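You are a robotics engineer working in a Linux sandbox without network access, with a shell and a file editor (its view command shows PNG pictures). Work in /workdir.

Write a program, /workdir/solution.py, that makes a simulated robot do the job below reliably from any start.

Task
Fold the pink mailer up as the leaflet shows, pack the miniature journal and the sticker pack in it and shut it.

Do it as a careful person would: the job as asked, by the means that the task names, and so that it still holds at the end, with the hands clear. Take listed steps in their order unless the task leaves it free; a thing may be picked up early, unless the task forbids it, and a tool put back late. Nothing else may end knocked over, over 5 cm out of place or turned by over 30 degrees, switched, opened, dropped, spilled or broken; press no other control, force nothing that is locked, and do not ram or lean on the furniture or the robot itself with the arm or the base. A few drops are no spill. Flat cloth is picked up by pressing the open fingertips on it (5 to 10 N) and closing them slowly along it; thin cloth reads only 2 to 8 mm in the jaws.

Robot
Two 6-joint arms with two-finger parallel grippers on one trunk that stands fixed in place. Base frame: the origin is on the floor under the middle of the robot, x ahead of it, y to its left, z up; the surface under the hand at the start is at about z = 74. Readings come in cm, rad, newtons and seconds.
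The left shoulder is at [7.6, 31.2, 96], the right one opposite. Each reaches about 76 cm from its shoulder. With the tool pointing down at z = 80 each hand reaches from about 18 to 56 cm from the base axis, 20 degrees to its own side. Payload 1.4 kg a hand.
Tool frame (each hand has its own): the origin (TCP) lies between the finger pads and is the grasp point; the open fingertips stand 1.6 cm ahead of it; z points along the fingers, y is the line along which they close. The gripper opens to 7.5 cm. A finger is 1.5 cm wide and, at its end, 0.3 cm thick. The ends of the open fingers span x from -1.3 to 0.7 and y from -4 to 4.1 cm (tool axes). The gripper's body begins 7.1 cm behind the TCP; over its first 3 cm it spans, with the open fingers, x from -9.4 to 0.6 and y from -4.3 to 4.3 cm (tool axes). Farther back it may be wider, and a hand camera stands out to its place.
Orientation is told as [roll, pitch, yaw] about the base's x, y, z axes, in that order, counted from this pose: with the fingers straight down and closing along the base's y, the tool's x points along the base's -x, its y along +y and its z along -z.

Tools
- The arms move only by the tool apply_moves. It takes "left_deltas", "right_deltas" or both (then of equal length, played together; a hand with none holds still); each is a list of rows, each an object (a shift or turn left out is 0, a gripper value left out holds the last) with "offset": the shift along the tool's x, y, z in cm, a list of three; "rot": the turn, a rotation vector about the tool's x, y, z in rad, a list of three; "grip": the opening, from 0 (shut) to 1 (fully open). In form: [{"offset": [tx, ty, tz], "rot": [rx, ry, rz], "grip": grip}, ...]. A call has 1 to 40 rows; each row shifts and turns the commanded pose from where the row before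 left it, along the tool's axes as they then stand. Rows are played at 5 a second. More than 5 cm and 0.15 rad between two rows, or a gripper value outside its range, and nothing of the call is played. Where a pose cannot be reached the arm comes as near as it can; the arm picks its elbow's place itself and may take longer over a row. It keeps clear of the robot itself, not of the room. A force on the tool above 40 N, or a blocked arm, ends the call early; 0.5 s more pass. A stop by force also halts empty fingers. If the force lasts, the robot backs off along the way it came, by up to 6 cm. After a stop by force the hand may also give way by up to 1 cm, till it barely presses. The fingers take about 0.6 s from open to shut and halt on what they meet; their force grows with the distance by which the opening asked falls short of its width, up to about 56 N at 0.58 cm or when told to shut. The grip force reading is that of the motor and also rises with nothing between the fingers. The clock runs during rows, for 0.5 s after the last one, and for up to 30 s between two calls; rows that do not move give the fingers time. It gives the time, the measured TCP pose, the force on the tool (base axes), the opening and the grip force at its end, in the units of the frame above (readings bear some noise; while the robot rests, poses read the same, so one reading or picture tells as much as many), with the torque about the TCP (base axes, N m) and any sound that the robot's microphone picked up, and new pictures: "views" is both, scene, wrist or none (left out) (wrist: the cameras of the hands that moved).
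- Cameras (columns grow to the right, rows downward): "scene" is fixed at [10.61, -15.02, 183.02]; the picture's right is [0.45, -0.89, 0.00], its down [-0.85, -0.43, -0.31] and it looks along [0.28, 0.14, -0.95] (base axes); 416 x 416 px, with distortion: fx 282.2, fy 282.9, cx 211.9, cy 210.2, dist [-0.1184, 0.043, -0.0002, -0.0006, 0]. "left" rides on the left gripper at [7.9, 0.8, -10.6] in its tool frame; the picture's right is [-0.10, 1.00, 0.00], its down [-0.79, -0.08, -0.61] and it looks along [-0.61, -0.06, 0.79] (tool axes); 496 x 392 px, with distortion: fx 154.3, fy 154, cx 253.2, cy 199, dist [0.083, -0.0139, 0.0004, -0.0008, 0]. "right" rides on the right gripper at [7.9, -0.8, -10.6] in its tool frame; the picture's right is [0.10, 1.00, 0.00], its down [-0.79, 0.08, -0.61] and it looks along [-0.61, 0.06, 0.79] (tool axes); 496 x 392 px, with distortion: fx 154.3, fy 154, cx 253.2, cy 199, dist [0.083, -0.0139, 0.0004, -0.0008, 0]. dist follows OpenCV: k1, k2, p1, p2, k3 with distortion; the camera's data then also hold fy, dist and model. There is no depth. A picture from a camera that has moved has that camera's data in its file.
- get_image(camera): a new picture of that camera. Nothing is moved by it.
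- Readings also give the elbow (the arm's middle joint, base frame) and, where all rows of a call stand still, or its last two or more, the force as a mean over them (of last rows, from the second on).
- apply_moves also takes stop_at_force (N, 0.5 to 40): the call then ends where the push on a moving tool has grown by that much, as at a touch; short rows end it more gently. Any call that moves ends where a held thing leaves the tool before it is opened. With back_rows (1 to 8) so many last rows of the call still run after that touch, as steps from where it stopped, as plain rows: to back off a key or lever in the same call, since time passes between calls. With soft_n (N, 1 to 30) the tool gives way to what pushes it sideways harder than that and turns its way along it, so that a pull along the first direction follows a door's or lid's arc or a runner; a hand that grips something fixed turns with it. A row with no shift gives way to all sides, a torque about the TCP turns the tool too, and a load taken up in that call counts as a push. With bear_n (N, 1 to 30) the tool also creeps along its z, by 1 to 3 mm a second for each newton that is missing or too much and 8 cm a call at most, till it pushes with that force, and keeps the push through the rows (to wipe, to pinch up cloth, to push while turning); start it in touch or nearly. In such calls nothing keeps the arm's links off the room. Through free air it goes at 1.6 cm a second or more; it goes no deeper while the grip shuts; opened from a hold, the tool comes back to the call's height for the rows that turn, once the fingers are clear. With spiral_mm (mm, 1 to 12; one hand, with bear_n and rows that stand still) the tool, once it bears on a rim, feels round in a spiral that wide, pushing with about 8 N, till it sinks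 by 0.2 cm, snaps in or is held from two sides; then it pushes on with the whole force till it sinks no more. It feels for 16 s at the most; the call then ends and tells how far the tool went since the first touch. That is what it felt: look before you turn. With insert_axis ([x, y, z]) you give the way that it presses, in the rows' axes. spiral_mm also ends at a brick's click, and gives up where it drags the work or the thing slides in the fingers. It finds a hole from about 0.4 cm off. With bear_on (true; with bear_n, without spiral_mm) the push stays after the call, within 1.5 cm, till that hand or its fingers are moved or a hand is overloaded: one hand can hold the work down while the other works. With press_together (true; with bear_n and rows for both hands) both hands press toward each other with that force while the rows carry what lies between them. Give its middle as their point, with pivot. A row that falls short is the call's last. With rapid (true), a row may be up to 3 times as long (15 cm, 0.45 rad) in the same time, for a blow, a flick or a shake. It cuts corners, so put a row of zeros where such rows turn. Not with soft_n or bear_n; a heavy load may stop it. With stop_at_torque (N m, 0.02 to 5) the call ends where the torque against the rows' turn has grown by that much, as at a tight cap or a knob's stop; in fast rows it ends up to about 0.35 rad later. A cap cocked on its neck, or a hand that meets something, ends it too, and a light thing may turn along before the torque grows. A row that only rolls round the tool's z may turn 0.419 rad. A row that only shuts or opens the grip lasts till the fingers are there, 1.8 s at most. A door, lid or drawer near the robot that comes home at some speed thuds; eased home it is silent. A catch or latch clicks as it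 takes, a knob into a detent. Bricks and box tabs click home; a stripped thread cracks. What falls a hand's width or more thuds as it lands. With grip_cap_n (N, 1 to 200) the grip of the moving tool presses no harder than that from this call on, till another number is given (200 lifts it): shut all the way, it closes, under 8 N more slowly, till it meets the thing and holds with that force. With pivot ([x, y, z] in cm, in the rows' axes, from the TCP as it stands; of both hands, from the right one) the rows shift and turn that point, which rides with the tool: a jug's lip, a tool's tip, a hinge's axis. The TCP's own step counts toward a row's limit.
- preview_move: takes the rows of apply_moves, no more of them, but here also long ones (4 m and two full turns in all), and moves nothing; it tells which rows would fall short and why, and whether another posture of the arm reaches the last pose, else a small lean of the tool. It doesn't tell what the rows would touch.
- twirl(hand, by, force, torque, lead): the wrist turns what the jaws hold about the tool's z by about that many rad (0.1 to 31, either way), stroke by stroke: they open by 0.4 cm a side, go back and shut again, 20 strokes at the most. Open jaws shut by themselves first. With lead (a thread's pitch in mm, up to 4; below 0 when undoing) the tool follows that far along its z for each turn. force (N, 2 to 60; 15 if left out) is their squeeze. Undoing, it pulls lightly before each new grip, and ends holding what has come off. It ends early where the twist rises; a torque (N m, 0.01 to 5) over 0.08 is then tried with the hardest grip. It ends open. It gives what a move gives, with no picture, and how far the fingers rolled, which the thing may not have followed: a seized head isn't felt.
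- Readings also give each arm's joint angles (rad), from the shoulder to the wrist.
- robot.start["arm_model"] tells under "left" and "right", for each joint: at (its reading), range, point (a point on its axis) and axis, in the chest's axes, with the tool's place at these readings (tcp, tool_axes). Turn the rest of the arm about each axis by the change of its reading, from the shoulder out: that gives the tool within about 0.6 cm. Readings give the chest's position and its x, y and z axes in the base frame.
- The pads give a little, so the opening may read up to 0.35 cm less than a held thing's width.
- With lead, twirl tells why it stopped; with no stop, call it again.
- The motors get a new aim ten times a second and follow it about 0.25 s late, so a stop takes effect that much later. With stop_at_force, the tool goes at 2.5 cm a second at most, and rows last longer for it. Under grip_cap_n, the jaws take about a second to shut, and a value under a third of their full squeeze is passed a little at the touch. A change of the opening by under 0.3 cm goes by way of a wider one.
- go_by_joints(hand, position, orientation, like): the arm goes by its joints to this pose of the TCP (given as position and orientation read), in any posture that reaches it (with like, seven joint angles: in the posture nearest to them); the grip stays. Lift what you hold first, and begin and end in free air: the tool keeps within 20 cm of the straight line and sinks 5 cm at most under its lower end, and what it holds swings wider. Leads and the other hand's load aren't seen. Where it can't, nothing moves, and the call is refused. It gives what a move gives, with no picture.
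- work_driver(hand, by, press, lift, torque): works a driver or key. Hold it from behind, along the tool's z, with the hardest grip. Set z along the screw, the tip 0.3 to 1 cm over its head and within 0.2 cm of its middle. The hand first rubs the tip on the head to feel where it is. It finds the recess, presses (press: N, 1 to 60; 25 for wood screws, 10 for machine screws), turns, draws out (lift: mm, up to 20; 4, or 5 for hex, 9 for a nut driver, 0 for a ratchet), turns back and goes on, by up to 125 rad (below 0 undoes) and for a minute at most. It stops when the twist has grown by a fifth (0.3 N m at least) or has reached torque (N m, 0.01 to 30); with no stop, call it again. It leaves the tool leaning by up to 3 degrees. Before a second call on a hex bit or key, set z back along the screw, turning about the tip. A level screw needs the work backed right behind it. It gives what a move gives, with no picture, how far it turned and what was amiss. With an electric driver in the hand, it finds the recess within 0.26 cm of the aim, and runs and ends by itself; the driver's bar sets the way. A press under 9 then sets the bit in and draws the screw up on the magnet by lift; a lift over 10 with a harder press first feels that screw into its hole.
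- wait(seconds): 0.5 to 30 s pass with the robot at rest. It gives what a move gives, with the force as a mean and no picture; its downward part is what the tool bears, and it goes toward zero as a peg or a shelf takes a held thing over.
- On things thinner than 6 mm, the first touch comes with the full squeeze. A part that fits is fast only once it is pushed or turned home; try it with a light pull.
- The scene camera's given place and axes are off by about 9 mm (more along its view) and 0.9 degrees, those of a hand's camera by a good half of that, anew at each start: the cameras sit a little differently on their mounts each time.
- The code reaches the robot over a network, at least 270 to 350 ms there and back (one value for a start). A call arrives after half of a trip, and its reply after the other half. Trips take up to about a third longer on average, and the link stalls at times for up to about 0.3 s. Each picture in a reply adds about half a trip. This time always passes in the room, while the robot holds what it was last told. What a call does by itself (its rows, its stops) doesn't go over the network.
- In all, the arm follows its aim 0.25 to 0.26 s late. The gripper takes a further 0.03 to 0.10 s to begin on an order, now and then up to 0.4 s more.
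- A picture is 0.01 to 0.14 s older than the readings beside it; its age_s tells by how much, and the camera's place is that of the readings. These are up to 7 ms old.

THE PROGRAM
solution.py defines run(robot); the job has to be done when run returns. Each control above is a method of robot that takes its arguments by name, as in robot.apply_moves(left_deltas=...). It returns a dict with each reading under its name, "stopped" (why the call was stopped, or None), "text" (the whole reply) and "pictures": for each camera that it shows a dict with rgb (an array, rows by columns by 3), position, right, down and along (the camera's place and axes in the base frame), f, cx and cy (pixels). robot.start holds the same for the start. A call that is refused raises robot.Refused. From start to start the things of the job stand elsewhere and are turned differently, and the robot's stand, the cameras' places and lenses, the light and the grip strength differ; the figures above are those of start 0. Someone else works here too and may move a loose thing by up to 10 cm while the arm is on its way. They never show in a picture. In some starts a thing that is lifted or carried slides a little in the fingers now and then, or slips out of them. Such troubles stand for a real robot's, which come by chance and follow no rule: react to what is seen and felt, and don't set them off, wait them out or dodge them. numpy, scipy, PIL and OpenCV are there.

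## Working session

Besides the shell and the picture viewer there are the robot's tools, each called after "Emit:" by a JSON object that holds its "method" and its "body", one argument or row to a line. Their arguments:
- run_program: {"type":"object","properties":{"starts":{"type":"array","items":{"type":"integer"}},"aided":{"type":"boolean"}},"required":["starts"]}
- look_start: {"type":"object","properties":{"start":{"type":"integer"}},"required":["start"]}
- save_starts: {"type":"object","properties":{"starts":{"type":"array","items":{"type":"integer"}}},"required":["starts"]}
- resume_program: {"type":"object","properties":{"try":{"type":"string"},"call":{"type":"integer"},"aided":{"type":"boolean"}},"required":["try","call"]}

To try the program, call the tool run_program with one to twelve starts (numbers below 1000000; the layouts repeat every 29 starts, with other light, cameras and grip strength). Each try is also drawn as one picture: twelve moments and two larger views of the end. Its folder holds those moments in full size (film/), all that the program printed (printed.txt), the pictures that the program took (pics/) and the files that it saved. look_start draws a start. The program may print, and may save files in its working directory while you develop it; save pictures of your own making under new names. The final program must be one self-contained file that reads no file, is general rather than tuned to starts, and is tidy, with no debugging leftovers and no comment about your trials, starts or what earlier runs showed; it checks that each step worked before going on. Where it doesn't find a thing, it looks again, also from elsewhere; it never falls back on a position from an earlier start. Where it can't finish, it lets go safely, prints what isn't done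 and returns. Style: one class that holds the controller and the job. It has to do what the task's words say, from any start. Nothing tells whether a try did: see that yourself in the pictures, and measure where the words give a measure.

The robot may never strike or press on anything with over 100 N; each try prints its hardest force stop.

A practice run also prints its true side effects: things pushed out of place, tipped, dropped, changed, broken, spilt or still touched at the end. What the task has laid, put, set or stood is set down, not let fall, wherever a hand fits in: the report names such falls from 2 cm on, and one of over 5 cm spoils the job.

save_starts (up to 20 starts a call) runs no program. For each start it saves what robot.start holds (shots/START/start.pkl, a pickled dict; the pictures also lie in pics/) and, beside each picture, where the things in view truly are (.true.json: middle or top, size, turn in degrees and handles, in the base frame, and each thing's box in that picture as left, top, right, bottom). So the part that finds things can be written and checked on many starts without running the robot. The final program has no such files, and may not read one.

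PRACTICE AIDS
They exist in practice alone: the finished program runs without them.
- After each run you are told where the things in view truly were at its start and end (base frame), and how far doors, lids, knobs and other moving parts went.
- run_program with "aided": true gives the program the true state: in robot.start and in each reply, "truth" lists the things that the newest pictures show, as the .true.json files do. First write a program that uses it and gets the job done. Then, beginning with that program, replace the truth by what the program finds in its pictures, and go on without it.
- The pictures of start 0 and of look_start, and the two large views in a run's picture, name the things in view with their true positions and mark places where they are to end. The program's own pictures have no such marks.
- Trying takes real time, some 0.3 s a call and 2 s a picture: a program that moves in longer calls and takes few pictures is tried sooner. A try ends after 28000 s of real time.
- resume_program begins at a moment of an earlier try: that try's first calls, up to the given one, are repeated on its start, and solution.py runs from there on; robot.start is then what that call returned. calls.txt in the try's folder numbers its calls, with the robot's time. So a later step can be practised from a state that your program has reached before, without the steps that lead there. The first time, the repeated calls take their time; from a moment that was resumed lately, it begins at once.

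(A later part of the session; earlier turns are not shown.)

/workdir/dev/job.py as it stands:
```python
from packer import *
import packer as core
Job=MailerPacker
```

```bash
cd /workdir; ls; ls dev; diff dev/packer.py dev/packer_098.py; cat dev/R dev/X dev/F dev/Z; cat dev/ex.py
```

```text
dev
pics
runs
shots
solution.py
start0
view
C
F
FF
L
R
S
T
V
X
Z
__pycache__
an1.py
an2.py
an3.py
an4.py
build.py
cal1.pkl
cal1.py
cal2.py
cal3.py
core.py
core_old.py
dbg.py
ed.py
ex.py
fing.py
fing2.py
geom.py
job.py
job_old.py
lib0.py
lint.py
mont.py
mosaic.pkl
mosaic.py
obs.py
off.py
old
packer.py
packer_098.py
plan.py
rebuild.py
rep.py
retrack.py
showmos.py
summ.py
tk.py
tops.py
725c725
<         """Holds the rolled wall together in snug jaws while the gripper's rail presses its tabs home."""
---
>         """Squeezes the rolled wall, then presses its top with the gripper's rail till the tabs click home."""
730c730,734
<         for gap in (0.15, 0.17, 0.11, 0.19, 0.14, 0.07, 0.16, 0.12):
---
>         self.grip(hand, 0)
>         if self.width(hand) < 0.6:
>             raise Trouble(f"the {hand} wall did not roll over")
>         for force in (14, 14, 17, 17, 20, 22):
>             self.move(hand, self.on_wall(hand, 1.4, force / 2), self.on_wall(hand, 1.6, force))
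732,740c736,737
<             if self.width(hand) < 0.6:
<                 raise Trouble(f"the {hand} wall did not roll over")
<             snug = self.width(hand) + gap
<             self.grip(hand, snug)
<             settling = [self.on_wall(hand, snug, 0, 3.4, 2.2)] * 10
<             self.move(hand, *settling, *[self.on_wall(hand, snug, force) for force in np.linspace(0, 22, 10)])
<             self.dwell(2)
<             self.grip(hand, 1.6)
<             self.dwell(1.5)
---
>             self.grip(hand, 0, grip_cap_n=3)
>             self.grip(hand, 1.6, grip_cap_n=200)
743d739
<             self.move(hand, self.on_wall(hand, 1.6, 10), self.on_wall(hand, 1.6, 0, 3.4, 2.2))
759,761c755,756
<             for own in (hand, OTHER[hand]):
<                 self.let_go(own)
<                 self.step_aside(own)
---
>             self.let_go(hand)
>             self.let_go(OTHER[hand])
993c988
<         self.check("lid", 82, LID_VIEW)
---
>         self.check("lid", 79, LID_VIEW)
1221c1216
<         self.note(self.robot.wait(seconds=seconds))
---
>         self.now = self.robot.wait(seconds=seconds)
1278c1273,1274
<             self.note(self.robot.apply_moves(**rows, **options))
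---
>             self.now = self.robot.apply_moves(**rows, **options)
>             self.sounds += re.findall("click|thud", str(self.now.get("heard")))
1284,1288d1279
<     def note(self, reply):
<         """Keeps a call's readings and what was heard during it."""
<         self.now = reply
<         self.sounds += re.findall("click|thud", str(reply.get("heard")))
< 
1299c1290
<                 self.note(self.robot.apply_moves(**{stop[2] + "_deltas": [dict(grip=grip_of(rests[stop[2]][0][1]))]}))
---
>                 self.now = self.robot.apply_moves(**{stop[2] + "_deltas": [dict(grip=grip_of(rests[stop[2]][0][1]))]})
#!/usr/bin/env bash
# R run from to [drop]
sed -n "/$2/,/$3/p" /workdir/runs/$1/log.txt | sed "1!{/$3/q}" | grep -Ev " (rise|away|inspect):[0-9]+ [LR]\(|${4:-^$}" | sed -E "s/ (Lbe|Lfe|Lo|Lt|Li|Rbe|Rfe|Ro|Rt|Ri)=[0-9]+~0//g; s/ (Lbe|Lfe|Lo|Rbe|Rfe|Ro)=(8[6-9]|9[0-4])\b//g; /CK/s/ real.*//; s/ w0.00\/[0-9.]+//g; s/ \| $//; s/ \. / /; s/-0\b([^.])/0\1/g" | cut -c1-${W:-150}
#!/usr/bin/env bash
# X run ck  (experiment body on stdin)
(echo "import sys; sys.path.insert(0,'/workdir/dev')
from ex import *"; cat; echo "def run(robot): D(robot,'/workdir/runs/$1/ck_$2.pkl').guard(exp$3)") > /workdir/solution.py
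#!/usr/bin/env bash
# F (experiment body on stdin): full run
(echo "import sys; sys.path.insert(0,'/workdir/dev')
from ex import *"; cat; echo "def run(robot): D(robot).guard(exp,away)") > /workdir/solution.py
#!/usr/bin/env bash
# troubles of the last batch, without repeats
/workdir/dev/S "TROUBLE|EXC|BADLOOK|NEAREST|CK (shut)|TEXT.*(force|thud)" 250 | sed -E 's/ real [0-9]+//; s/ [LR]w=[0-9]+//g' | awk '/==/{delete s} !s[$2 $3 ($2=="NEAREST"?"":$4 $NF)]++' | cut -c1-${1:-170}
import dbg,core
from job import *
D=dbg.wrap(core,Job); A=np.array; rad=np.radians
def lean(deg,toward):
    t=unit(toward); return A([t[0]*np.sin(rad(deg)),t[1]*np.sin(rad(deg)),-np.cos(rad(deg))])
PARK={'left':Stop(A([30,38,96.]),tool_axes([.2,0,-1],[-1,0,0])),'right':Stop(A([30,-36,96.]),tool_axes([.2,0,-1],[-1,0,0]))}
def calib(s):
    m=s.robot.truth['pink mailer'];s.state[BOX]=[m['centre'][0]+.5,m['centre'][1]-.5,74,0,0,rad(m['yaw'])]
    s.swing(PARK); rng=np.random.default_rng(0)
    for h,sg in (('left',1),('right',-1)):
        c=s.at([0,5,0],np.eye(3))[0];k=0
        az=np.arctan2(c[1]-30*sg,c[0]-6);d=A([np.cos(az),np.sin(az),0])
        s.swing({h:Stop(c-10*d+[0,0,7],tool_axes(lean(0,d),-d))});P=[]
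        for w in (7.5,4,0): s.grip(h,w);P.append(s.snap(h))
        s.say('mount',s.fit_mount(h,P),s.mount[h][0]+TIP)
        s.track(P[-1],(30,20,12,7,4,3))
        while k<14:
            p=c+[rng.uniform(-14,8),rng.uniform(-6,22)*sg,rng.uniform(6,16)];az=np.arctan2(p[1]-30*sg,p[0]-6)
            R=turn([0,0,az])@turn([rng.uniform(-.7,.7),rng.uniform(-.9,.5),0])@turn([0,0,rng.uniform(-1.6,1.6)])@np.diag([-1.,1,-1])
            q=s.inverse(h,(p,R))
            if q is None or q[2]<.5: continue
            cam=p+R@s.mount[h][0];d=R@[-.3,0,.95];hit=cam+d*(74-cam[2])/d[2]
            if np.linalg.norm(hit-c)>13 or min(s.forward(h,s.aim[h]+(q-s.aim[h])*u)[0][2] for u in np.linspace(0,1,10))<78: continue
            s.swing({h:Stop(p,R)});s.track(s.snap(h),(30,20,12,7,4,3) if k<4 else (12,7,4,3));k+=1;s.st(h)
        s.swing({h:PARK[h]})
    s.cov[:120]=0;s.cov[:,:120]=0;s.tr();s.ck('cal')

def sync(s):
    m=s.robot.truth['pink mailer'];s.state[BOX][:2]=A(m['centre'][:2])+[.34,-.07];s.state[BOX][5]=rad(m['yaw']+.2)
def ang(s,*n): return [s.robot.truth['pink mailer '+a]['now'] for b in n for a in dbg.SH if dbg.SH[a]==b]
def fing(p,R,w,out):
    "tip place that puts the pad of the finger on the `out` side at p"
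    return A(p,float)-R[:,1]*np.sign(R[:,1]@out)*w/2

FULL={'F':'front','B':'back','lid':'lid','tuck':'tuck',**{a[0].upper()+b:a+' '+c for a in HANDS for b,c in dict(fe='front ear',be='back ear',o='outer',t='top',i='inner',w='wing').items()}}
def setf(s,sp=0,**k):
    for n,a in k.items(): s.expect(FULL[n],a,sp)
TRAY=dict(F=90,Lfe=90,Lbe=90,Rfe=90,Rbe=90,Lo=90,Lt=87,Li=93,Ro=90,Rt=87,Ri=93)
def est(s): s.say('EST',s.state[BOX][:2],np.degrees(s.state[BOX][5]).round(1),' '.join(f'{k}={s.fold(n):.0f}' for k,n in FULL.items() if s.cov[FOLDS,FOLDS].diagonal()[NAMES.index(n)-1]>0))

def cheat(s):
    "after each look, take the truth"
    old=s.look
    def look(*a,**k):
        old(*a,**k);sync(s)
        for a,b in dbg.SH.items():
            t=s.robot.fresh.get('pink mailer '+a)
            if t: s.state[FOLDS][NAMES.index(FULL[b])-1]=rad(t['now'])
    s.look=look

def away(s):
    "ends with the cameras turned from the mailer"
    s.carrying=False;[s.let_go(h) for h in HANDS if s.width(h)>.08 and s.opening[h]<2];[s.rise(h,13) for h in HANDS if s.where(h)[0][2]<80];s.swing({h:s.parked(h) for h in HANDS});s.swing({h:s.over(h,[24,-42*SIDE[h],20],(0,0,-80)) for h in HANDS})

def begin(s):
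    s.survey();s.ck('survey')
    for h,n in zip(HANDS,ITEMS): s.put_aside(h,n)
    s.ck('aside');s.square_up();s.ck('square');s.calibrate();s.ck('cal')

NM='survey asideJ asideP cal start front back lockL sideL lockR sideR packJ packP tuck wingL wingR shut'.split()
def go(s,a='survey',b='shut'):
    "runs the steps from a to b; a checkpoint is named for the step that it follows"
    for n,(_,*st) in list(zip(NM,s.steps()))[NM.index(a):NM.index(b)+1]:
        assert s.attempt(*st),n
        s.ck(n)

def tab(s,k='L'):
    o,t,i=ang(s,k+'o',k+'t',k+'i');h='left' if k=='L' else 'right'
    s.say('TAB',o,t,i,'x',round(9.82+5.9*cos(o)+.68*cos(o+t)+6.05*cos(o+t+i),2),'w',s.width(h),s.now[h+'_finger_force'],s.sounds)
def stuck(s):
    s.force['left']=s.on_wall('left',1.6,17).force;s.sent['left']=s.forward('left',s.aim['left']+s.lead('left'))[:2];s.snap('left');s.sounds=[];tab(s)

def dropper(s):
    "drops one item once on its way into the tray"
    k=[478,446,438,447,350,376,400,482].index(int(round(s.robot.truth['pink mailer']['centre'][0]*10)));old=s.move;done=[]
    hand,u=HANDS[k%2],[0,.35,.7,1][k//2]
    def move(h,*st,**o):
        if not done and s.carrying==h==hand and len(st)==3 and o.get('step')==2:
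            done.append(1);old(h,st[0],shifted(st[0],u*(st[1].place-st[0].place)),**o);s.say('DROP',h,u)
            s.grip(h,7);s.grip(h,0);s.tr();raise Trouble('dropped on purpose')
        old(h,*st,**o)
    s.move=move
```

```bash
cd /workdir; sed -n 560,800p dev/packer.py
```

```text
        if self.failures:
            self.inspect(1, *HANDS)
        start = np.clip(self.fold("back") - 12, 12, 60)
        self.expect("back", 75, 18)
        self.expect("left wing", 15, 12)
        self.swing({"left": self.stop("left", [19, 0, 12], (45, 0, 0)),
                    "right": self.stop("right", [16, -2, 9], (50, 0, 0))})
        self.press("right", [13.5, -3], (50, 0, 0), -25 * Z, above=5)
        self.move("left", self.behind_lid(start, x=19), self.behind_lid(start), step=2)
        for part in np.array_split(np.linspace(start, 147, 12), 4):
            moments = np.interp(part, [start + 12, start + 55, 140], [0, 0.2, 0.28])
            self.move("left", *map(self.behind_lid, part, moments), step=1.5)
        self.dwell(10)
        self.move("left", *[self.behind_lid(a) for a in np.linspace(135, 66, 5)], self.behind_lid(66, x=18), step=2)
        self.rise("right", 9)
        self.check("back", 76)

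    def behind_lid(self, angle, moment=0.0, x=6):
        """A stop for the left hand under the lid, with the back wall at an angle and a moment (N m) on its crease."""
        radius, inward = np.interp(angle, [110, 165], [13, 10]), np.interp(angle, [15, 30, 115, 160], [62, 68, 60, 40])
        R = turn(X * np.radians(angle))
        place, force = [x, 5.9, 0] + R @ [0, radius, -0.7], R @ Z * 100 * moment / radius
        return self.reaching("left", place, (inward, 0, 0), 0, force)

    # ---------------------------------------------------------------- the ears and the side walls

    def build_side(self, hand):
        """Folds a side's two ears in, rolls its wall over them and presses the tabs home."""
        other = OTHER[hand]
        self.bench = np.array([max(39, self.edge + 7), 0, AHEAD])
        if self.failures:
            self.inspect(1, *HANDS)
        (self.hold_front if hand == "left" else self.hold_side)(other)
        self.inspect(1, hand)
        for end, name in ((-1, " front ear"), (1, " back ear")):
            if self.fold(hand + name) < 45:
                self.fold_ear(hand, end)
        self.expect("back", 80, 8 if hand == "left" else 3)
        self.expect(hand + " wing", 10, 15)
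        self.inspect(0.7, hand)
        if hand == "left" and not self.fold("left outer") > 20:
            self.stand_back(hand)
        elif self.fold("right wing") > 12:
            self.clear_wing(hand)
        for name in (" outer", " top", " inner"):
            self.expect(hand + name, 45, 20)
        self.roll_side(hand)
        self.seat_tabs(hand)
        for name, degrees in ((" front ear", 90), (" back ear", 90), (" outer", 90), (" top", 83), (" inner", 97)):
            self.expect(hand + name, degrees, 0.5)
        self.expect("front", 88, 2)
        self.expect("back", 85, 3)

    def hold_front(self, hand, x=5):
        """Takes the tray by its front wall, brings it to its place and holds it down there."""
        def at(y, z, opening, force=0, aside=0):
            return self.stop(hand, [x + aside, y, z], (25, 0, 90), opening, -force * Z)

        top = -5.9 - 5.9 * cos(self.fold("front"))
        self.swing({hand: at(top, 12, 5, aside=12)})
        self.move(hand, at(top, 11, 5), step=2.5)
        self.move(hand, at(top, 2.6, 5), step=1.4)
        self.move(hand, at(top, 2.6, 3), at((top - 5.9) / 2, 2.6, 1.4), at(-5.9, 2.6, 0), step=0.2)
        self.grip(hand, 0)
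        if self.width(hand) < 0.08:
            raise Trouble("the front wall was missed")
        x = self.place_of(hand)[0]
        self.state[PLACING] = self.bench
        self.expect("front", 90, 2)
        self.move(hand, at(-5.9, 2.6, 0), step=0.5)
        self.move(hand, at(-5.9, 2.6, 0, 5), at(-5.9, 2.6, 0, 16))

    def hold_side(self, hand):
        """Takes the tray by a finished side wall, brings it to its place and holds it down there."""
        self.swing({hand: self.on_wall(hand, 5, 0, -1, 10, 30)})
        self.move(hand, self.hold_wall(hand, 0, 5), step=1.4)
        self.move(hand, self.hold_wall(hand, 0, 2.5), self.hold_wall(hand, 0))
        self.grip(hand, 0)
        if not 0.6 < self.width(hand) < 1.3:
            raise Trouble(f"the {hand} wall was missed")
        self.state[PLACING] = self.bench
        self.move(hand, self.hold_wall(hand, 0), step=0.5)
        self.move(hand, self.hold_wall(hand, 4), self.hold_wall(hand))

    def fold_ear(self, hand, end):
        """Swings an ear in far enough to stay there."""
        self.swing({hand: self.stop(hand, [17.5, 0, 7], (40, 5, 0))})
        behind = self.beside_ear(hand, end, 0, 0, 1.7)
        self.move(hand, self.stop(hand, [17.5, end * 8.5, 4 if end > 0 else 7], (40, 5, 0, 8 + 8 * end)),
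                  behind if end > 0 else shifted(behind, 4.5 * Z), behind, step=2)
        for part in np.array_split(np.linspace(0, 147 + 4 * end, 12), 2):
            self.move(hand, *[self.beside_ear(hand, end, a, min(a / 30, 1)) for a in part])
        self.dwell()
        self.move(hand, *[self.beside_ear(hand, end, a, 0) for a in (140, 120, 105, 90, 75, 60)],
                  self.stop(hand, [17.5, 0, 5], (45, 15, -15)), step=1.5)
        self.expect(f"{hand} {'front' if end < 0 else 'back'} ear", 85, 15)

    def beside_ear(self, hand, end, angle, share=1.0, gap=0.0):
        """A stop behind the front (end -1) or back (end 1) ear at an angle, with a share of the force that bends it."""
        out, across = np.array([cos(angle), -end * sin(angle), 0]), np.array([-sin(angle), -end * cos(angle), 0])
        if end < 0:
            y, z, *tilt = blend(angle, {0: (-5.9, 2.6, 32, 25, -60), 100: (-5.9, 2.6, 32, 28, -60),
                                        140: (-5.9, 2.6, 30, 20, -65)})
        else:
            y, z, *tilt = blend(angle, {0: (6.4, 2.8, 56, -3, 5), 40: (6.3, 2.8, 55, 5, 0), 60: (6.3, 3, 55, 20, -20),
                                        80: (6.3, 3.2, 55, 35, -40), 100: (6.4, 3.3, 56, 42, -45),
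                                        130: (6.7, 3.3, 53, 50, -58)})
            tilt.append(np.interp(angle, [0, 40], [16, 0]))
        stop = self.stop(hand, [9.48, y, z] + 4.1 * out - gap * across, tilt, 0, 1.3 * share * across)
        return self.touching(stop, hand, across)

    def stand_back(self, hand):
        """Nudges the back wall upright, so that its ear is in the side wall's way no longer."""
        def at(y):
            return self.reaching(hand, [18, y, 13], (58, 0, 0))

        self.move(hand, at(-1), at(12), self.behind_lid(58), step=2.5)
        self.move(hand, self.behind_lid(75), self.behind_lid(91))
        self.move(hand, self.behind_lid(70), at(11), at(0), step=2.5)

    def clear_wing(self, hand):
        """Pushes a wing of the lid back, out of the side wall's way."""
        def at(x, y):
            return self.stop(hand, [x, y, 13], (20, 50, 0))

        self.move(hand, at(15, 0), at(12.5, 2.5), step=2.5)
        self.move(hand, at(12.5, 9), at(12.5, 3))
        self.move(hand, at(18, 0), step=2.5)

    def roll_side(self, hand):
        """Raises a side from below, then opens the jaws over it so that one finger turns the inner wall down."""
        def at(x, z):
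            return self.stop(hand, [x, -1.5, z], (55, 0, 0, 20), ground=True)

        if hand == "right":
            self.move("left", self.hold_wall("left", 2), self.tipped(self.hold_wall("left", 2), "left", 8.5))
        self.move(hand, at(24, 6), at(23.5, 0.6), step=2.5)
        self.move(hand, at(20.6, 0.6), at(19.5, 1))
        if hand == "right":
            self.move("left", self.hold_wall("left", 2), self.hold_wall("left", 14))
        if hand == "left" or self.failures:
            self.move(hand, at(17.6, 0.9))
        for row in (LIFT_CREASED if hand == "left" or self.failures else LIFT_STRAIGHT) + ROLL[:2]:
            self.move(hand, self.rolling(hand, *row), step=0.6)
        self.move(hand, *[self.rolling(hand, *row) for row in ROLL[2:]], step=0.6)

    def rolling(self, hand, angles, along, outer_tip=None, force=0.8):
        """The stop for one of the rows that roll a side."""
        tip = self.on_side(*angles, along, 0.2)
        stop = self.astride(hand, tip + [0.0057, -0.0082] if outer_tip is None else outer_tip, tip)
        push = force * np.array([-max(sin(angles[2]), 0), 0, cos(angles[2])])
        return stop._replace(force=self.stop(hand, 0 * Z, (0, 0, 0), 0, push).force)

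    @staticmethod
    def on_side(outer, top, inner, along, off=0.0):
        """The x and z of a spot of the inner wall, with the side's three panels pointing at these angles."""
        angles, lengths = np.array([outer, top, inner, inner - 90]), np.array([5.9, 0.68, along, off])
        return np.array([9.82 + lengths @ cos(angles), 0.1 + lengths @ sin(angles)])

    def astride(self, hand, outer_tip, inner_tip, y=-1.5):
        """A stop with the two fingertips at these x and z."""
        (x, z), (dx, dz) = np.add(outer_tip, inner_tip) / 2, np.subtract(inner_tip, outer_tip)
        return self.stop(hand, [x, y, z], (np.degrees(np.arctan2(dz, -dx)), 0, 0, 28), np.hypot(dx, dz))

    def seat_tabs(self, hand):
        """Holds the rolled wall together in snug jaws while the gripper's rail presses its tabs home."""
        self.sounds = []
        self.move(hand, self.on_wall(hand, 4, 0, -1.2, 2.8, 28, 8.3), self.on_wall(hand, 3.6, 0, 3.6, 2.1, x=8.5),
                  step=0.6)
        self.move(hand, self.on_wall(hand, 2.2, 0, 3.6, 2, x=9), self.on_wall(hand, 1, 0, 3.5, 2.4), step=0.15)
        for gap in (0.15, 0.17, 0.11, 0.19, 0.14, 0.07, 0.16, 0.12):
            self.grip(hand, 0)
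            if self.width(hand) < 0.6:
                raise Trouble(f"the {hand} wall did not roll over")
            snug = self.width(hand) + gap
            self.grip(hand, snug)
            settling = [self.on_wall(hand, snug, 0, 3.4, 2.2)] * 10
            self.move(hand, *settling, *[self.on_wall(hand, snug, force) for force in np.linspace(0, 22, 10)])
            self.dwell(2)
            self.grip(hand, 1.6)
            self.dwell(1.5)
            if "click" in self.sounds:
                return
            self.move(hand, self.on_wall(hand, 1.6, 10), self.on_wall(hand, 1.6, 0, 3.4, 2.2))
        raise Trouble(f"the {hand} wall's tabs did not click home")

    def finish_side(self, hand):
        """Presses the tops of the locked walls flat and lets go of the tray."""
        locked = HANDS[:HANDS.index(hand) + 1]
        if not self.failures:
            for holder in locked[:-1]:
                loose = self.hold_wall(holder, 0, 1.6)
                self.move(holder, self.hold_wall(holder, 0), loose, loose)
                self.move(holder, self.on_wall(holder, 1.6, 0, 3.5, 2.4),
                          *[self.on_wall(holder, 1.6, force) for force in (0, 7, 14)], step=0.4)
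            self.move_both({own: [self.on_wall(own, 1.6, 18), self.on_wall(own, 1.6, 22)] for own in locked})
            self.dwell(4)
            self.move_both({own: [self.on_wall(own, 1.6, 10), self.on_wall(own, 1.6), self.hold_wall(own, 0, 1.6)]
                            for own in locked}, step=0.4)
            for own in (hand, OTHER[hand]):
                self.let_go(own)
                self.step_aside(own)
        self.check("back", 75)

    def on_wall(self, hand, opening, force=0, y=3.3, z=1.7, sweep=52, x=9.48):
        """A stop with the jaws astride a side wall, so deep that the gripper's rail can bear on its top."""
        return self.stop(hand, [x, y, z], (-2, 0, 0, sweep), opening, -force * Z)

    def hold_wall(self, hand, force=10, opening=0.0):
        """A stop that grips a finished side wall at its middle."""
        return self.on_wall(hand, opening, force, 0, 2.5, 30)

    # ---------------------------------------------------------------- the journal and the sticker pack

    def put_aside(self, hand, name):
        """Moves an item out of the space that the blank and the hands need."""
        goal = np.array([self.bench[0] + 3, max(-self.bench[1] * SIDE[hand], 0) * -SIDE[hand] - 42 * SIDE[hand], AHEAD])
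        placing, sweep = self.pick(hand, name, (0, 15, 30, 42, -15, -28), self.pull_item)
        goal = max((goal + Z * flip for flip in (0, 0.5, -0.5, np.pi)),
                   key=lambda end: min(self.in_reach(hand, self.at_item(end, sweep, 6, 0)), 0.1))
        self.carry(hand, placing, goal, sweep)
        self.touch_down(hand, self.at_item(goal, sweep, -0.2, 0), -0.1)
        self.release(hand, FULL_OPENING)
        self.items[name] = goal
        self.rise(hand, 8)

    def pack(self, hand, name):
        """Lays an item into its half of the tray, with the hand leaning away from the lid."""
        def placing(x, y):
            return np.r_[self.stop(hand, [x, y, 0], (0, 0, 0)).place[:2], self.state[BOX][5]]

        spot = 5.8 - ITEMS[name][0] / 2, 0.3
        self.centre_tray()
        if self.failures and self.lies_inside(hand, name):
            return
        start, sweep = self.pick(hand, name, (35,), self.put_aside)
        self.carry(hand, start, placing(19, -1), sweep)
        self.items[name] = placing(19, -1)
        self.inspect(1, OTHER[hand])
        self.move(hand, *[self.at_item(placing(x, y), sweep, 7.8, 0) for x, y in ((16, -1), (6, -1), spot)], step=2)
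        self.move(hand, self.at_item(placing(*spot), sweep, 3, 0))
```

```bash
cd /workdir; W=170 dev/R 105_start114 "CK back" "TROUBLE" | head -90
```

```text
[195] CK back t 451.2
[196] hold_front:619 R(17.0 -6.3 12.0) w4.98/0.0 | F=83
[197] hold_front:620 R(4.9 -6.3 11.2) w4.98/0.1 | B=82
[198] hold_front:621 R(4.9 -6.3 2.7) w4.98/0.1
[199] hold_front:622 R(5.0 -6.0 2.4) w0.21/52.7 | F=90 B=80
[200] hold_front:623 R(4.9 -5.9 2.5) w0.21/53.6
[201] hold_front:629 R(4.8 -5.8 2.6) w0.21/52.6 | M(41.0 0.5 0.2 -89.0 1.0)
[202] hold_front:630 R(5.4 -6.7 2.1) e(0.4 -0.7 -0.5) f(0 0 -15) w0.21/53.1 | M(40.6 0.1 0.2 -89.0 0.0)
[204] track glance:1083 l 0.97 (39.0 -0.3 0.2 -88.8) F=92~1 B=79~1 lid=3~1 Lo=0~1 Lt=15~2 Li=13~2 Lw=13~1
[205] fold_ear:646 L(-17.6 -0.1 6.9)
[206] fold_ear:648 L(-13.5 -8.2 2.6) f(-2 -1 2)
[207] fold_ear:651 L(-11.5 -2.4 2.6) | Lfe=68
[208] fold_ear:651 L(-6.6 -3.1 2.4) | Lfe=138
[209] dwell
[210] fold_ear:653 L(-17.5 0.5 5.0) e(-0.1 0.5 -0.0) | Lfe=81
[211] fold_ear:646 L(-17.5 0.1 7.2) f(1 0 -2)
[212] fold_ear:648 L(-13.7 8.8 2.5)
[213] fold_ear:651 L(-11.5 2.2 3.1) e(-0.0 -0.5 0.1) f(3 1 0) | B=84 Lbe=68
[214] fold_ear:651 L(-6.3 4.6 3.3) e(-0.2 0.3 -0.0) | B=66 Lbe=161
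[215] dwell
[216] fold_ear:653 L(-17.4 -0.0 5.0) | Lbe=95
[218] track glance:1083 l 0.85 (38.6 -0.4 0.2 -89.2) F=94~1 B=66~1 lid=3~2 Lfe=85~15 Lbe=85~15 Lo=1~1 Lt=15~2 Li=13~2 Lw=12~3
[219] stand_back:676 L(-6.0 13.2 10.5)
[220] stand_back:677 L(-6.0 6.4 13.1) | B=89
[221] stand_back:678 L(-17.9 -0.1 13.1) | M(40.4 -0.2 0.1 -89.0 0.0) B=82
[222] roll_side:696 L(-23.4 -1.6 0.9)
[223] roll_side:697 L(-19.6 -1.4 1.3) | Lo=2 Lt=21
[224] roll_side:701 L(-17.7 -1.5 1.3) | Lo=6 Lt=28 Li=13
[225] roll_side:703 L(-16.4 -1.1 2.3) e(-0.6 0.4 -0.0) f(5 1 0) | Lo=14 Lt=30
[226] roll_side:703 L(-14.5 -0.6 4.1) e(-0.6 0.9 0.2) f(5 0 0) | M(40.5 -0.9 0.1 -90.0 0.0) B=80 Lo=36 Lt=24 Li=8
[227] roll_side:703 L(-12.1 -0.7 6.0) e(0.1 0.9 1.2) f(3 0 -3) | Lo=63
[228] roll_side:703 L(-10.4 -0.7 6.6) e(0.2 0.8 1.2) f(2 0 -3) | Lo=79
[229] roll_side:703 L(-10.9 -1.0 6.2) e(-0.1 0.5 0.0) w1.18/0.1 | Lo=76
[230] roll_side:703 L(-9.0 -1.4 7.8) w5.30/0.0 |
[231] roll_side:703 L(-8.1 -1.5 6.8) w6.12/0.3 | Lt=44 Li=19
[232] roll_side:703 L(-7.7 -1.5 5.1) f(0 0 -2) w5.76/0.5 | Lt=71 Li=32
[233] roll_side:704 L(-7.3 -1.3 3.1) e(0.9 0.2 0.2) f(-1 0 -2) w4.03/1.1 | Lt=67 Li=73
[234] seat_tabs:727 L(-7.4 3.5 2.1) e(1.1 -0.1 0.0) f(-2 0 0) w3.59/0.8 | Li=85
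[235] TEXT stopped in row 9 (left hand): the held thing left the tool; the commanded pose is now the measured one
[236] play:1282 L(-9.3 3.4 2.2) w0.97/2.1 R(5.0 -6.5 2.1) e(0.6 -0.8 -0.4) f(-1 1 -15) w0.21/53.5 | M(40.4 -0.2 0.2 -90.0 0.0) B=82 Lt=64 Li=116
[236] seat_tabs:729 L(-9.3 3.4 2.2) w0.97/2.1
[237] seat_tabs:731 L(-9.4 3.4 2.1) f(-1 -1 2) w0.86/54.6
[238] seat_tabs:735 L(-9.4 3.4 2.3) w1.06/0.5 | Lt=61
[239] seat_tabs:737 L(-9.4 2.9 1.2) e(0.1 -0.4 -0.5) f(-1 -1 -20) w0.99/2.4 | Lt=67 Li=112
[240] dwell
[241] seat_tabs:739 L(-9.2 2.9 1.2) e(0.3 -0.4 -0.5) f(-1 -2 -19) w1.58/0.1 | Lt=71 Li=103
[242] dwell
[243] seat_tabs:743 L(-9.3 3.5 2.2) w1.60/0.7
[244] seat_tabs:731 L(-9.4 3.5 2.2) f(0 -1 2) w0.86/54.8 | Li=112
[245] seat_tabs:735 L(-9.4 3.5 2.3) w1.08/0.1 | Lt=65 Li=114
[246] seat_tabs:737 L(-9.4 2.9 1.2) e(0.1 -0.4 -0.5) f(-1 -1 -19) w0.99/0.2 | Lt=67
[247] dwell | Li=111
[248] seat_tabs:739 L(-9.1 2.9 1.1) e(0.3 -0.4 -0.5) f(-1 -1 -19) w1.60/0.0 | Lt=72 Li=101
[249] dwell
[250] seat_tabs:743 L(-9.3 3.5 2.1) f(-1 -2 2) w1.61/0.1
[251] seat_tabs:731 L(-9.4 3.5 2.1) w0.86/54.7 | Lt=67 Li=113
[252] seat_tabs:735 L(-9.5 3.6 2.2) f(0 -2 2) w1.01/0.8 | Lt=64 Li=115
[253] seat_tabs:737 L(-9.4 3.0 1.2) e(0.1 -0.3 -0.5) f(-1 -1 -19) w0.99/0.0 | Lt=68 Li=112
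[254] dwell
[255] seat_tabs:739 L(-9.2 2.9 1.1) e(0.2 -0.4 -0.6) f(-1 -2 -19) w1.60/0.2 | Lt=72 Li=101
[256] dwell
[257] seat_tabs:743 L(-9.2 3.6 2.2) f(-1 -2 2) w1.61/0.7
[258] seat_tabs:731 L(-9.4 3.5 2.2) w0.86/55.0 | Lt=68 Li=112
[259] seat_tabs:735 L(-9.4 3.6 2.2) f(0 -2 2) w1.08/0.5 | Lt=65
[260] seat_tabs:737 L(-9.4 2.9 1.2) e(0.1 -0.4 -0.5) f(-1 -1 -19) w1.06/0.4 | Lt=68
[261] dwell | Li=110
[262] seat_tabs:739 L(-9.3 2.8 1.1) e(0.2 -0.4 -0.6) f(-1 -2 -19) w1.58/0.0 | Lt=72 Li=101
[263] dwell
[264] seat_tabs:743 L(-9.3 3.5 2.1) f(-1 -2 2) w1.60/1.1
[265] seat_tabs:731 L(-9.4 3.5 2.1) w0.87/55.1 | Lt=68 Li=112
[266] seat_tabs:735 L(-9.5 3.5 2.1) f(0 -2 2) w0.97/1.2 | Lt=65 Li=114
[267] seat_tabs:737 L(-9.5 2.9 1.2) e(0.0 -0.4 -0.5) f(-1 -1 -20) w0.97/1.5
[268] dwell | Lt=69 Li=111
[269] seat_tabs:739 L(-9.3 2.9 1.1) e(0.2 -0.4 -0.6) f(-1 -2 -19) w1.56/0.1 | Lt=71 Li=102
[270] dwell
[271] seat_tabs:743 L(-9.3 3.6 2.1) f(-1 -3 2) w1.58/1.0
[272] seat_tabs:731 L(-9.5 3.6 2.1) f(0 -2 2) w0.86/55.2 | Lt=68 Li=112
[273] seat_tabs:735 L(-9.4 3.6 2.2) f(0 -2 2) w0.97/1.7 | Lt=65 Li=115
[274] seat_tabs:737 L(-9.4 2.9 1.1) e(0.0 -0.4 -0.6) f(-1 -1 -19) w0.93/7.5 | Lt=68
[275] dwell | Li=112
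[276] seat_tabs:739 L(-9.2 3.0 1.2) e(0.3 -0.3 -0.5) f(-1 -2 -19) w1.63/0.1 | Lt=73 Li=99
[277] dwell
[278] seat_tabs:743 L(-9.4 3.5 2.0) f(-1 -2 2) w1.58/0.5 | Lt=69 Li=106
[279] seat_tabs:731 L(-9.5 3.6 2.1) f(0 -3 3) w0.87/54.6 | Li=111
[280] seat_tabs:735 L(-9.4 3.6 2.1) f(-1 -3 3) w1.08/1.2 | Lt=66
[281] seat_tabs:737 L(-9.4 3.0 1.2) e(0.0 -0.3 -0.5) f(-1 -2 -19) w0.99/0.3
[282] dwell | Lt=69
[283] seat_tabs:739 L(-9.2 2.9 1.1) e(0.3 -0.4 -0.6) f(-1 -2 -18) w1.60/0.0 | Lt=72 Li=101
[284] dwell
[285] seat_tabs:743 L(-9.3 3.4 2.2) f(-1 -1 2) w1.61/0.0
```

```bash
cd /workdir; cat dev/dbg.py; for r in 114 126 121; do echo == $r; sed -n '/CK back/,/CK lockL/p' runs/105_start$r/log.txt | grep -A14 "seat_tabs:727" | head -16 | cut -c1-230; done
```

```text
"""Development wrapper: logs calls, pictures with model overlay, and checkpoints for resume."""
import os
os.environ['OMP_NUM_THREADS']='1';os.environ['OPENBLAS_NUM_THREADS']='1'
import pickle,time,traceback,numpy as np,cv2
np.set_printoptions(precision=2,suppress=True,linewidth=200)
SH={'front wall':'F','back wall':'B','lid':'lid','tuck flap':'tuck'}
for s in ('left','right'):
    for a,b in (('front ear','fe'),('back ear','be'),('outer wall','o'),('wall top','t'),('inner wall','i'),('lid wing','w')): SH[s+' '+a]=s[0].upper()+b
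FULL={'F':'front','B':'back','lid':'lid','tuck':'tuck',**{a[0].upper()+b:a+' '+c for a in ('left','right') for b,c in dict(fe='front ear',be='back ear',o='outer',t='top',i='inner',w='wing').items()}}
def V(v,d=1): return '('+' '.join(f'{a:.{d}f}' for a in v)+')'
class Rob:
    def __init__(s,r):
        s.r=r;s.start=r.start;s.Refused=r.Refused;s.n=0;s.f=open('log.txt','w');s.truth={};s.calls=[];s.fresh={};s.note(r.start)
    def say(s,*a): print(f'[{s.n}]',*a,file=s.f,flush=True)
    def note(s,r):
        s.fresh={t['name']:t for t in r.get('truth') or []};s.truth.update(s.fresh)
    def __getattr__(s,name):
        def f(**k):
            r=getattr(s.r,name)(**k);s.n+=1;s.note(r)
            s.calls.append((name,k,{a:b for a,b in r.items() if a not in('pictures','text')}))
            for l in r['text'].split('\n'):
                if l and not l.startswith(('time','left_','right_','chest','left joints','right joints','pictures','taken','stops so far')): s.say('TEXT',l[:250])
            return r
        return f
def caller():
    F=[f for f in traceback.extract_stack() if 'dbg.py' not in f.filename and f.name not in('move','grip','swing','move_both','<lambda>','<genexpr>','<listcomp>')]
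    return f'{F[-1].name}:{F[-1].lineno}'
def wrap(M,Base):
    class Dbg(Base):
        def __init__(s,robot,ck=None):
            robot=Rob(robot);s.t0=time.time();os.makedirs('ov',exist_ok=True);robot.say('BEGIN',time.strftime('%X'))
            if ck:
                d=pickle.load(open(ck,'rb'));robot.n=d.pop('_n');robot.start=d.pop('_start');now=robot.r.start
                Base.__init__(s,robot);s.__dict__.update(d)
                if 'left_position' in now: s.now=now
            else: Base.__init__(s,robot)
            pickle.dump(robot.start,open('start.pkl','wb'));s.shown={}
        def say(s,*a): s.robot.say(*a)
        def felt(s,h):
            w=1/(M.JOINT_SCATTER*M.JOINT_STIFFNESS);l=s.forward(h,s.aim[h])[2][:3].T/100*w[:,None]
            return s.force[h]+np.linalg.lstsq(l,(s.joint_miss(h)+s.trim[h])/M.JOINT_SCATTER,rcond=None)[0]
        def ck(s,name):
            d={k:v for k,v in s.__dict__.items() if k not in('robot','t0','look','move','panel_map','edge_points','edge_tangents','edge_owners')};d['_n']=s.robot.n;d['_start']=s.robot.start
            pickle.dump(d,open(f'ck_{name}.pkl','wb'));s.shown={};s.say('CK',name,'t',s.now['time'],'real',round(time.time()-s.t0),s.news())
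        def news(s):
            "what the truth says that has changed"
            T=s.robot.fresh;o=[]
            for n,k in (('pink mailer','M'),('miniature journal','J'),('sticker pack','P')):
                if n in T:
                    m=T[n];v=np.r_[m['centre'],m['yaw'],m['tilt']]
                    if k not in s.shown or (np.abs(v-s.shown[k])>[.25,.25,.25,1.5,1.5]).any(): s.shown[k]=v;o.append(k+V(v-[0,0,74,0,0]))
            for a,b in SH.items():
                t=T.get('pink mailer '+a)
                if t and abs(t['now']-s.shown.get(b,0))>2.4: s.shown[b]=t['now'];o.append(f"{b}={t['now']:.0f}")
            return ' '.join(o)
        def tr(s,label=''): s.shown={};s.say(label,'TRUE',s.news())
        def hs(s,h):
            p=s.in_box(s.where(h))[0];e=p-s.in_box(s.aimed(h))[0];f=s.box_pose()[1].T@s.felt(h)
            return h[0].upper()+V(p)+(' e'+V(e) if np.abs(e).max()>.3 else '')+(' f'+V(f,0) if np.abs(f).max()>1.5 else '')+f" w{s.width(h):.2f}/{s.now[h+'_finger_force']:.1f}"
        def st(s,h,label=''): s.say(label,s.hs(h))
        def play(s,tracks,**k):
            try: Base.play(s,tracks,**k)
            finally: s.say('.',caller(),*[s.hs(h) for h in tracks],'|',s.news())
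        def dwell(s,*a): Base.dwell(s,*a);s.say('. dwell |',s.news())
        def ests(s,state=None):
            st=s.state if state is None else state
            return V([*st[M.BOX][:3]-[0,0,74],np.degrees(st[M.BOX][5])])+' '+' '.join(f'{k}={np.degrees(st[M.FOLDS][M.NAMES.index(n)-1]):.0f}~{np.degrees(np.sqrt(v)):.0f}' for k,n in FULL.items() if (v:=s.cov[M.FOLDS,M.FOLDS].diagonal()[M.NAMES.index(n)-1])>0)
        def est(s): s.say('EST',s.ests())
        def overlay(s,p,label='',state=None):
            im=cv2.resize(p['rgb'][...,::-1],None,fx=2,fy=2,interpolation=cv2.INTER_CUBIC);im=cv2.LUT(im,(255*(np.arange(256)/255)**.75).astype(np.uint8))
            if state is not None:
                cam=s.camera(p,state);poses,P,_,_=s.edge_geometry(state,cam[0]);uv,ok=M.project(p,cam,P)
                ok&=s.first_hit(poses,cam[0],P-cam[0])[1]>.97
                for u in uv[ok]: cv2.circle(im,tuple(int(a) for a in u*2+1),1,(255,255,0),-1)
                for u in p.get('found',[]): cv2.circle(im,tuple(int(a) for a in u*2+1),2,(0,255,0),-1)
            if p['rgb'].shape[0]!=p['rgb'].shape[1]: im=cv2.rotate(im,cv2.ROTATE_180)
            cv2.imwrite(f"ov/{p.get('n',s.robot.n):04d}{p.get('hand','s')[0]}{label}.jpg",im)
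        def pre(s): return s.state.copy(),s.cov.astype(np.float32),dict(s.mount),dict(s.card_warmth)
        def snap(s,h):
            p=Base.snap(s,h);p['n']=s.robot.n;p['truth']=s.robot.fresh;s.overlay(p);pickle.dump((p,s.pre()),open(f"ov/{p['n']:04d}.pkl",'wb'));return p
        def fit_mount(s,h,P): Base.fit_mount(s,h,P);s.say('mount',s.mount[h][0]+M.TIP)
        def find_item(s,p,name,*a):
            r=Base.find_item(s,p,name,*a);t=p['truth'].get('miniature journal' if name=='journal' else name)
            s.say('item',caller(),p['n'],name[0],r and (V([*r[0][:2],np.degrees(r[0][2])%180]),round(float(r[1]),2)),t and V([*t['centre'][:2],t['yaw']%180]));return r
        def match_edges(s,p,st,r): o=Base.match_edges(s,p,st,r);p.update(state=st.copy(),found=o[1]);return o
        def track(s,p,*a,**k):
            pre=s.pre();r=Base.track(s,p,*a,**k);s.overlay(p,'',p.get('state',s.state));pickle.dump((p,pre),open(f"ov/{p['n']:04d}.pkl",'wb'))
            s.say('track',caller(),p['hand'][0],round(float(r),2),s.ests(),'|',s.news());return r
        def inspect(s,*a,**k):
            r=Base.inspect(s,*a,**k);bad={}
            for a_,b in SH.items():
                t=s.robot.fresh.get('pink mailer '+a_)
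                if t and b in('F','B','lid','tuck') and abs(t['now']-s.fold(FULL[b]))>10: bad[FULL[b]]=t['now']
            if bad:
                s.say('BADLOOK',bad)
                if getattr(s,'helped',0):
                    for n,v in bad.items(): s.expect(n,v,3)
                    r=Base.inspect(s,*a,**k)
            return r
        def see(s,label,*cams):
            for c in cams or ('left','right'):
                p=Base.snap(s,c) if c!='scene' else s.robot.get_image(camera=c)['pictures'][c];s.overlay(p,'_'+label)
            s.tr(label)
        def posture(s,h,p,q):
            r=Base.posture(s,h,p,q)
            if s.inverse(h,p,q) is None: s.say('NEAREST',caller(),h,V(p[0]),V(r,2),round(np.degrees(np.linalg.norm(M.turn_of(s.true_forward(h,r)[1]@p[1].T)))))
            return r
        def withdraw(s):
            import sys;e=sys.exc_info()[1];s.say('TROUBLE',e,[f'{f.name}:{f.lineno}' for f in traceback.extract_tb(e.__traceback__) if f.name not in('play','rows_left','move','move_both','grip','swing','line_tracks','posture')][1:]);s.tr();Base.withdraw(s)
        def guard(s,*F):
          for f in F:
            try: f(s)
            except Exception as e: s.say('EXC',repr(e)[:300],[f'{f.name}:{f.lineno}' for f in traceback.extract_tb(e.__traceback__)][1:])
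          pickle.dump(s.robot.calls,open('calls.pkl','wb'));s.say('END t',s.now['time'],'real',round(time.time()-s.t0),time.strftime('%X'))
    return Dbg
== 114
[234] . seat_tabs:727 L(-7.4 3.5 2.1) e(1.1 -0.1 0.0) f(-2 0 0) w3.59/0.8 | Lbe=89 Li=85
[235] TEXT stopped in row 9 (left hand): the held thing left the tool; the commanded pose is now the measured one
[236] . play:1282 L(-9.3 3.4 2.2) w0.97/2.1 R(5.0 -6.5 2.1) e(0.6 -0.8 -0.4) f(-1 1 -15) w0.21/53.5 | M(40.4 -0.2 0.2 -90.0 0.0) B=82 Lt=64 Li=116
[236] . seat_tabs:729 L(-9.3 3.4 2.2) w0.97/2.1 | 
[237] . seat_tabs:731 L(-9.4 3.4 2.1) f(-1 -1 2) w0.86/54.6 | 
[238] . seat_tabs:735 L(-9.4 3.4 2.3) w1.06/0.5 | Lt=61
[239] . seat_tabs:737 L(-9.4 2.9 1.2) e(0.1 -0.4 -0.5) f(-1 -1 -20) w0.99/2.4 | Lt=67 Li=112
[240] . dwell | 
[241] . seat_tabs:739 L(-9.2 2.9 1.2) e(0.3 -0.4 -0.5) f(-1 -2 -19) w1.58/0.1 | Lt=71 Li=103
[242] . dwell | 
[243] . seat_tabs:743 L(-9.3 3.5 2.2) w1.60/0.7 | 
[244] . seat_tabs:731 L(-9.4 3.5 2.2) f(-0 -1 2) w0.86/54.8 | Li=112
[245] . seat_tabs:735 L(-9.4 3.5 2.3) w1.08/0.1 | Lt=65 Li=114
[246] . seat_tabs:737 L(-9.4 2.9 1.2) e(0.1 -0.4 -0.5) f(-1 -1 -19) w0.99/0.2 | Lt=67
[247] . dwell | Li=111
--
== 126
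[250] . seat_tabs:727 L(-7.7 3.5 2.2) e(0.8 -0.1 0.1) w3.59/0.6 | Li=87
[251] . seat_tabs:729 L(-8.8 3.4 2.2) e(0.6 -0.1 -0.2) f(-1 -2 2) w1.29/1.0 | B=82 Lt=62 Li=114
[252] . seat_tabs:731 L(-8.8 3.5 2.4) e(0.7 -0.0 -0.0) f(-1 -1 2) w0.81/60.1 | Li=117
[253] . seat_tabs:735 L(-8.8 3.5 2.5) e(0.7 0.0 0.1) f(-1 -2 2) w0.96/1.5 | 
[254] . seat_tabs:737 L(-8.9 3.0 1.5) e(0.5 -0.3 -0.2) f(-1 -1 -20) w0.96/0.8 | Lt=68 Li=111
[255] . dwell | 
[256] . seat_tabs:739 L(-8.7 2.9 1.4) e(0.8 -0.4 -0.3) f(-2 -1 -19) w1.59/0.2 | Lt=73 Li=99
[257] . dwell | 
[258] . seat_tabs:743 L(-8.7 3.3 2.1) e(0.8 -0.1 -0.1) f(-2 -2 3) w1.59/0.7 | Lt=70 Li=104
[259] . seat_tabs:731 L(-8.9 3.3 2.1) e(0.5 -0.1 -0.1) f(-1 -2 3) w0.81/60.1 | Li=111
[260] . seat_tabs:735 L(-8.9 3.3 2.1) e(0.6 -0.1 -0.1) f(-1 -2 3) w1.00/0.8 | Lt=66 Li=113
[261] . seat_tabs:737 L(-9.1 2.9 1.4) e(0.4 -0.4 -0.3) f(-1 -1 -20) w1.00/1.3 | Lt=69 Li=110
[262] . dwell | 
[263] . seat_tabs:739 L(-8.7 2.8 1.4) e(0.7 -0.5 -0.3) f(-2 -1 -20) w1.59/0.0 | 
[264] . dwell | 
== 121
[256] . seat_tabs:727 L(-8.0 3.3 2.0) e(0.5 -0.3 -0.1) w3.61/0.9 | Lbe=89 Lt=83 Li=69
[257] TEXT stopped in row 9 (left hand): the held thing left the tool; the commanded pose is now the measured one
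[258] . play:1282 L(-9.6 3.3 2.2) w0.99/2.7 R(5.0 -5.9 2.3) f(0 -0 -15) w0.21/51.8 | M(40.9 0.1 0.2 -91.0 0.0) Lt=70 Li=110
[258] . seat_tabs:729 L(-9.6 3.3 2.2) w0.99/2.7 | 
[259] . seat_tabs:731 L(-9.6 3.3 2.1) f(-0 -1 2) w0.87/47.5 | 
[260] . seat_tabs:735 L(-9.6 3.4 2.3) w1.08/3.6 | 
[261] TEXT heard: click, click
[261] . seat_tabs:737 L(-9.8 3.1 1.4) e(-0.3 -0.2 -0.3) f(-0 -2 -20) w1.03/0.7 | Lt=80 Li=100
[262] . dwell | 
[263] . seat_tabs:739 L(-9.7 2.9 1.2) e(-0.2 -0.4 -0.5) f(-0 -2 -19) w1.61/0.1 | Li=97
[264] . dwell | Lt=83
[264] CK lockL t 645.3 real 629 M(40.9 0.1 0.1 -91.0 0.0) J(46.1 43.5 0.9 90.0 0.0) P(45.1 -42.4 0.8 -89.0 0.0) F=90 B=84 Lfe=90 Lbe=90 Lo=90 Lt=83 Li=96 Lw=14
```

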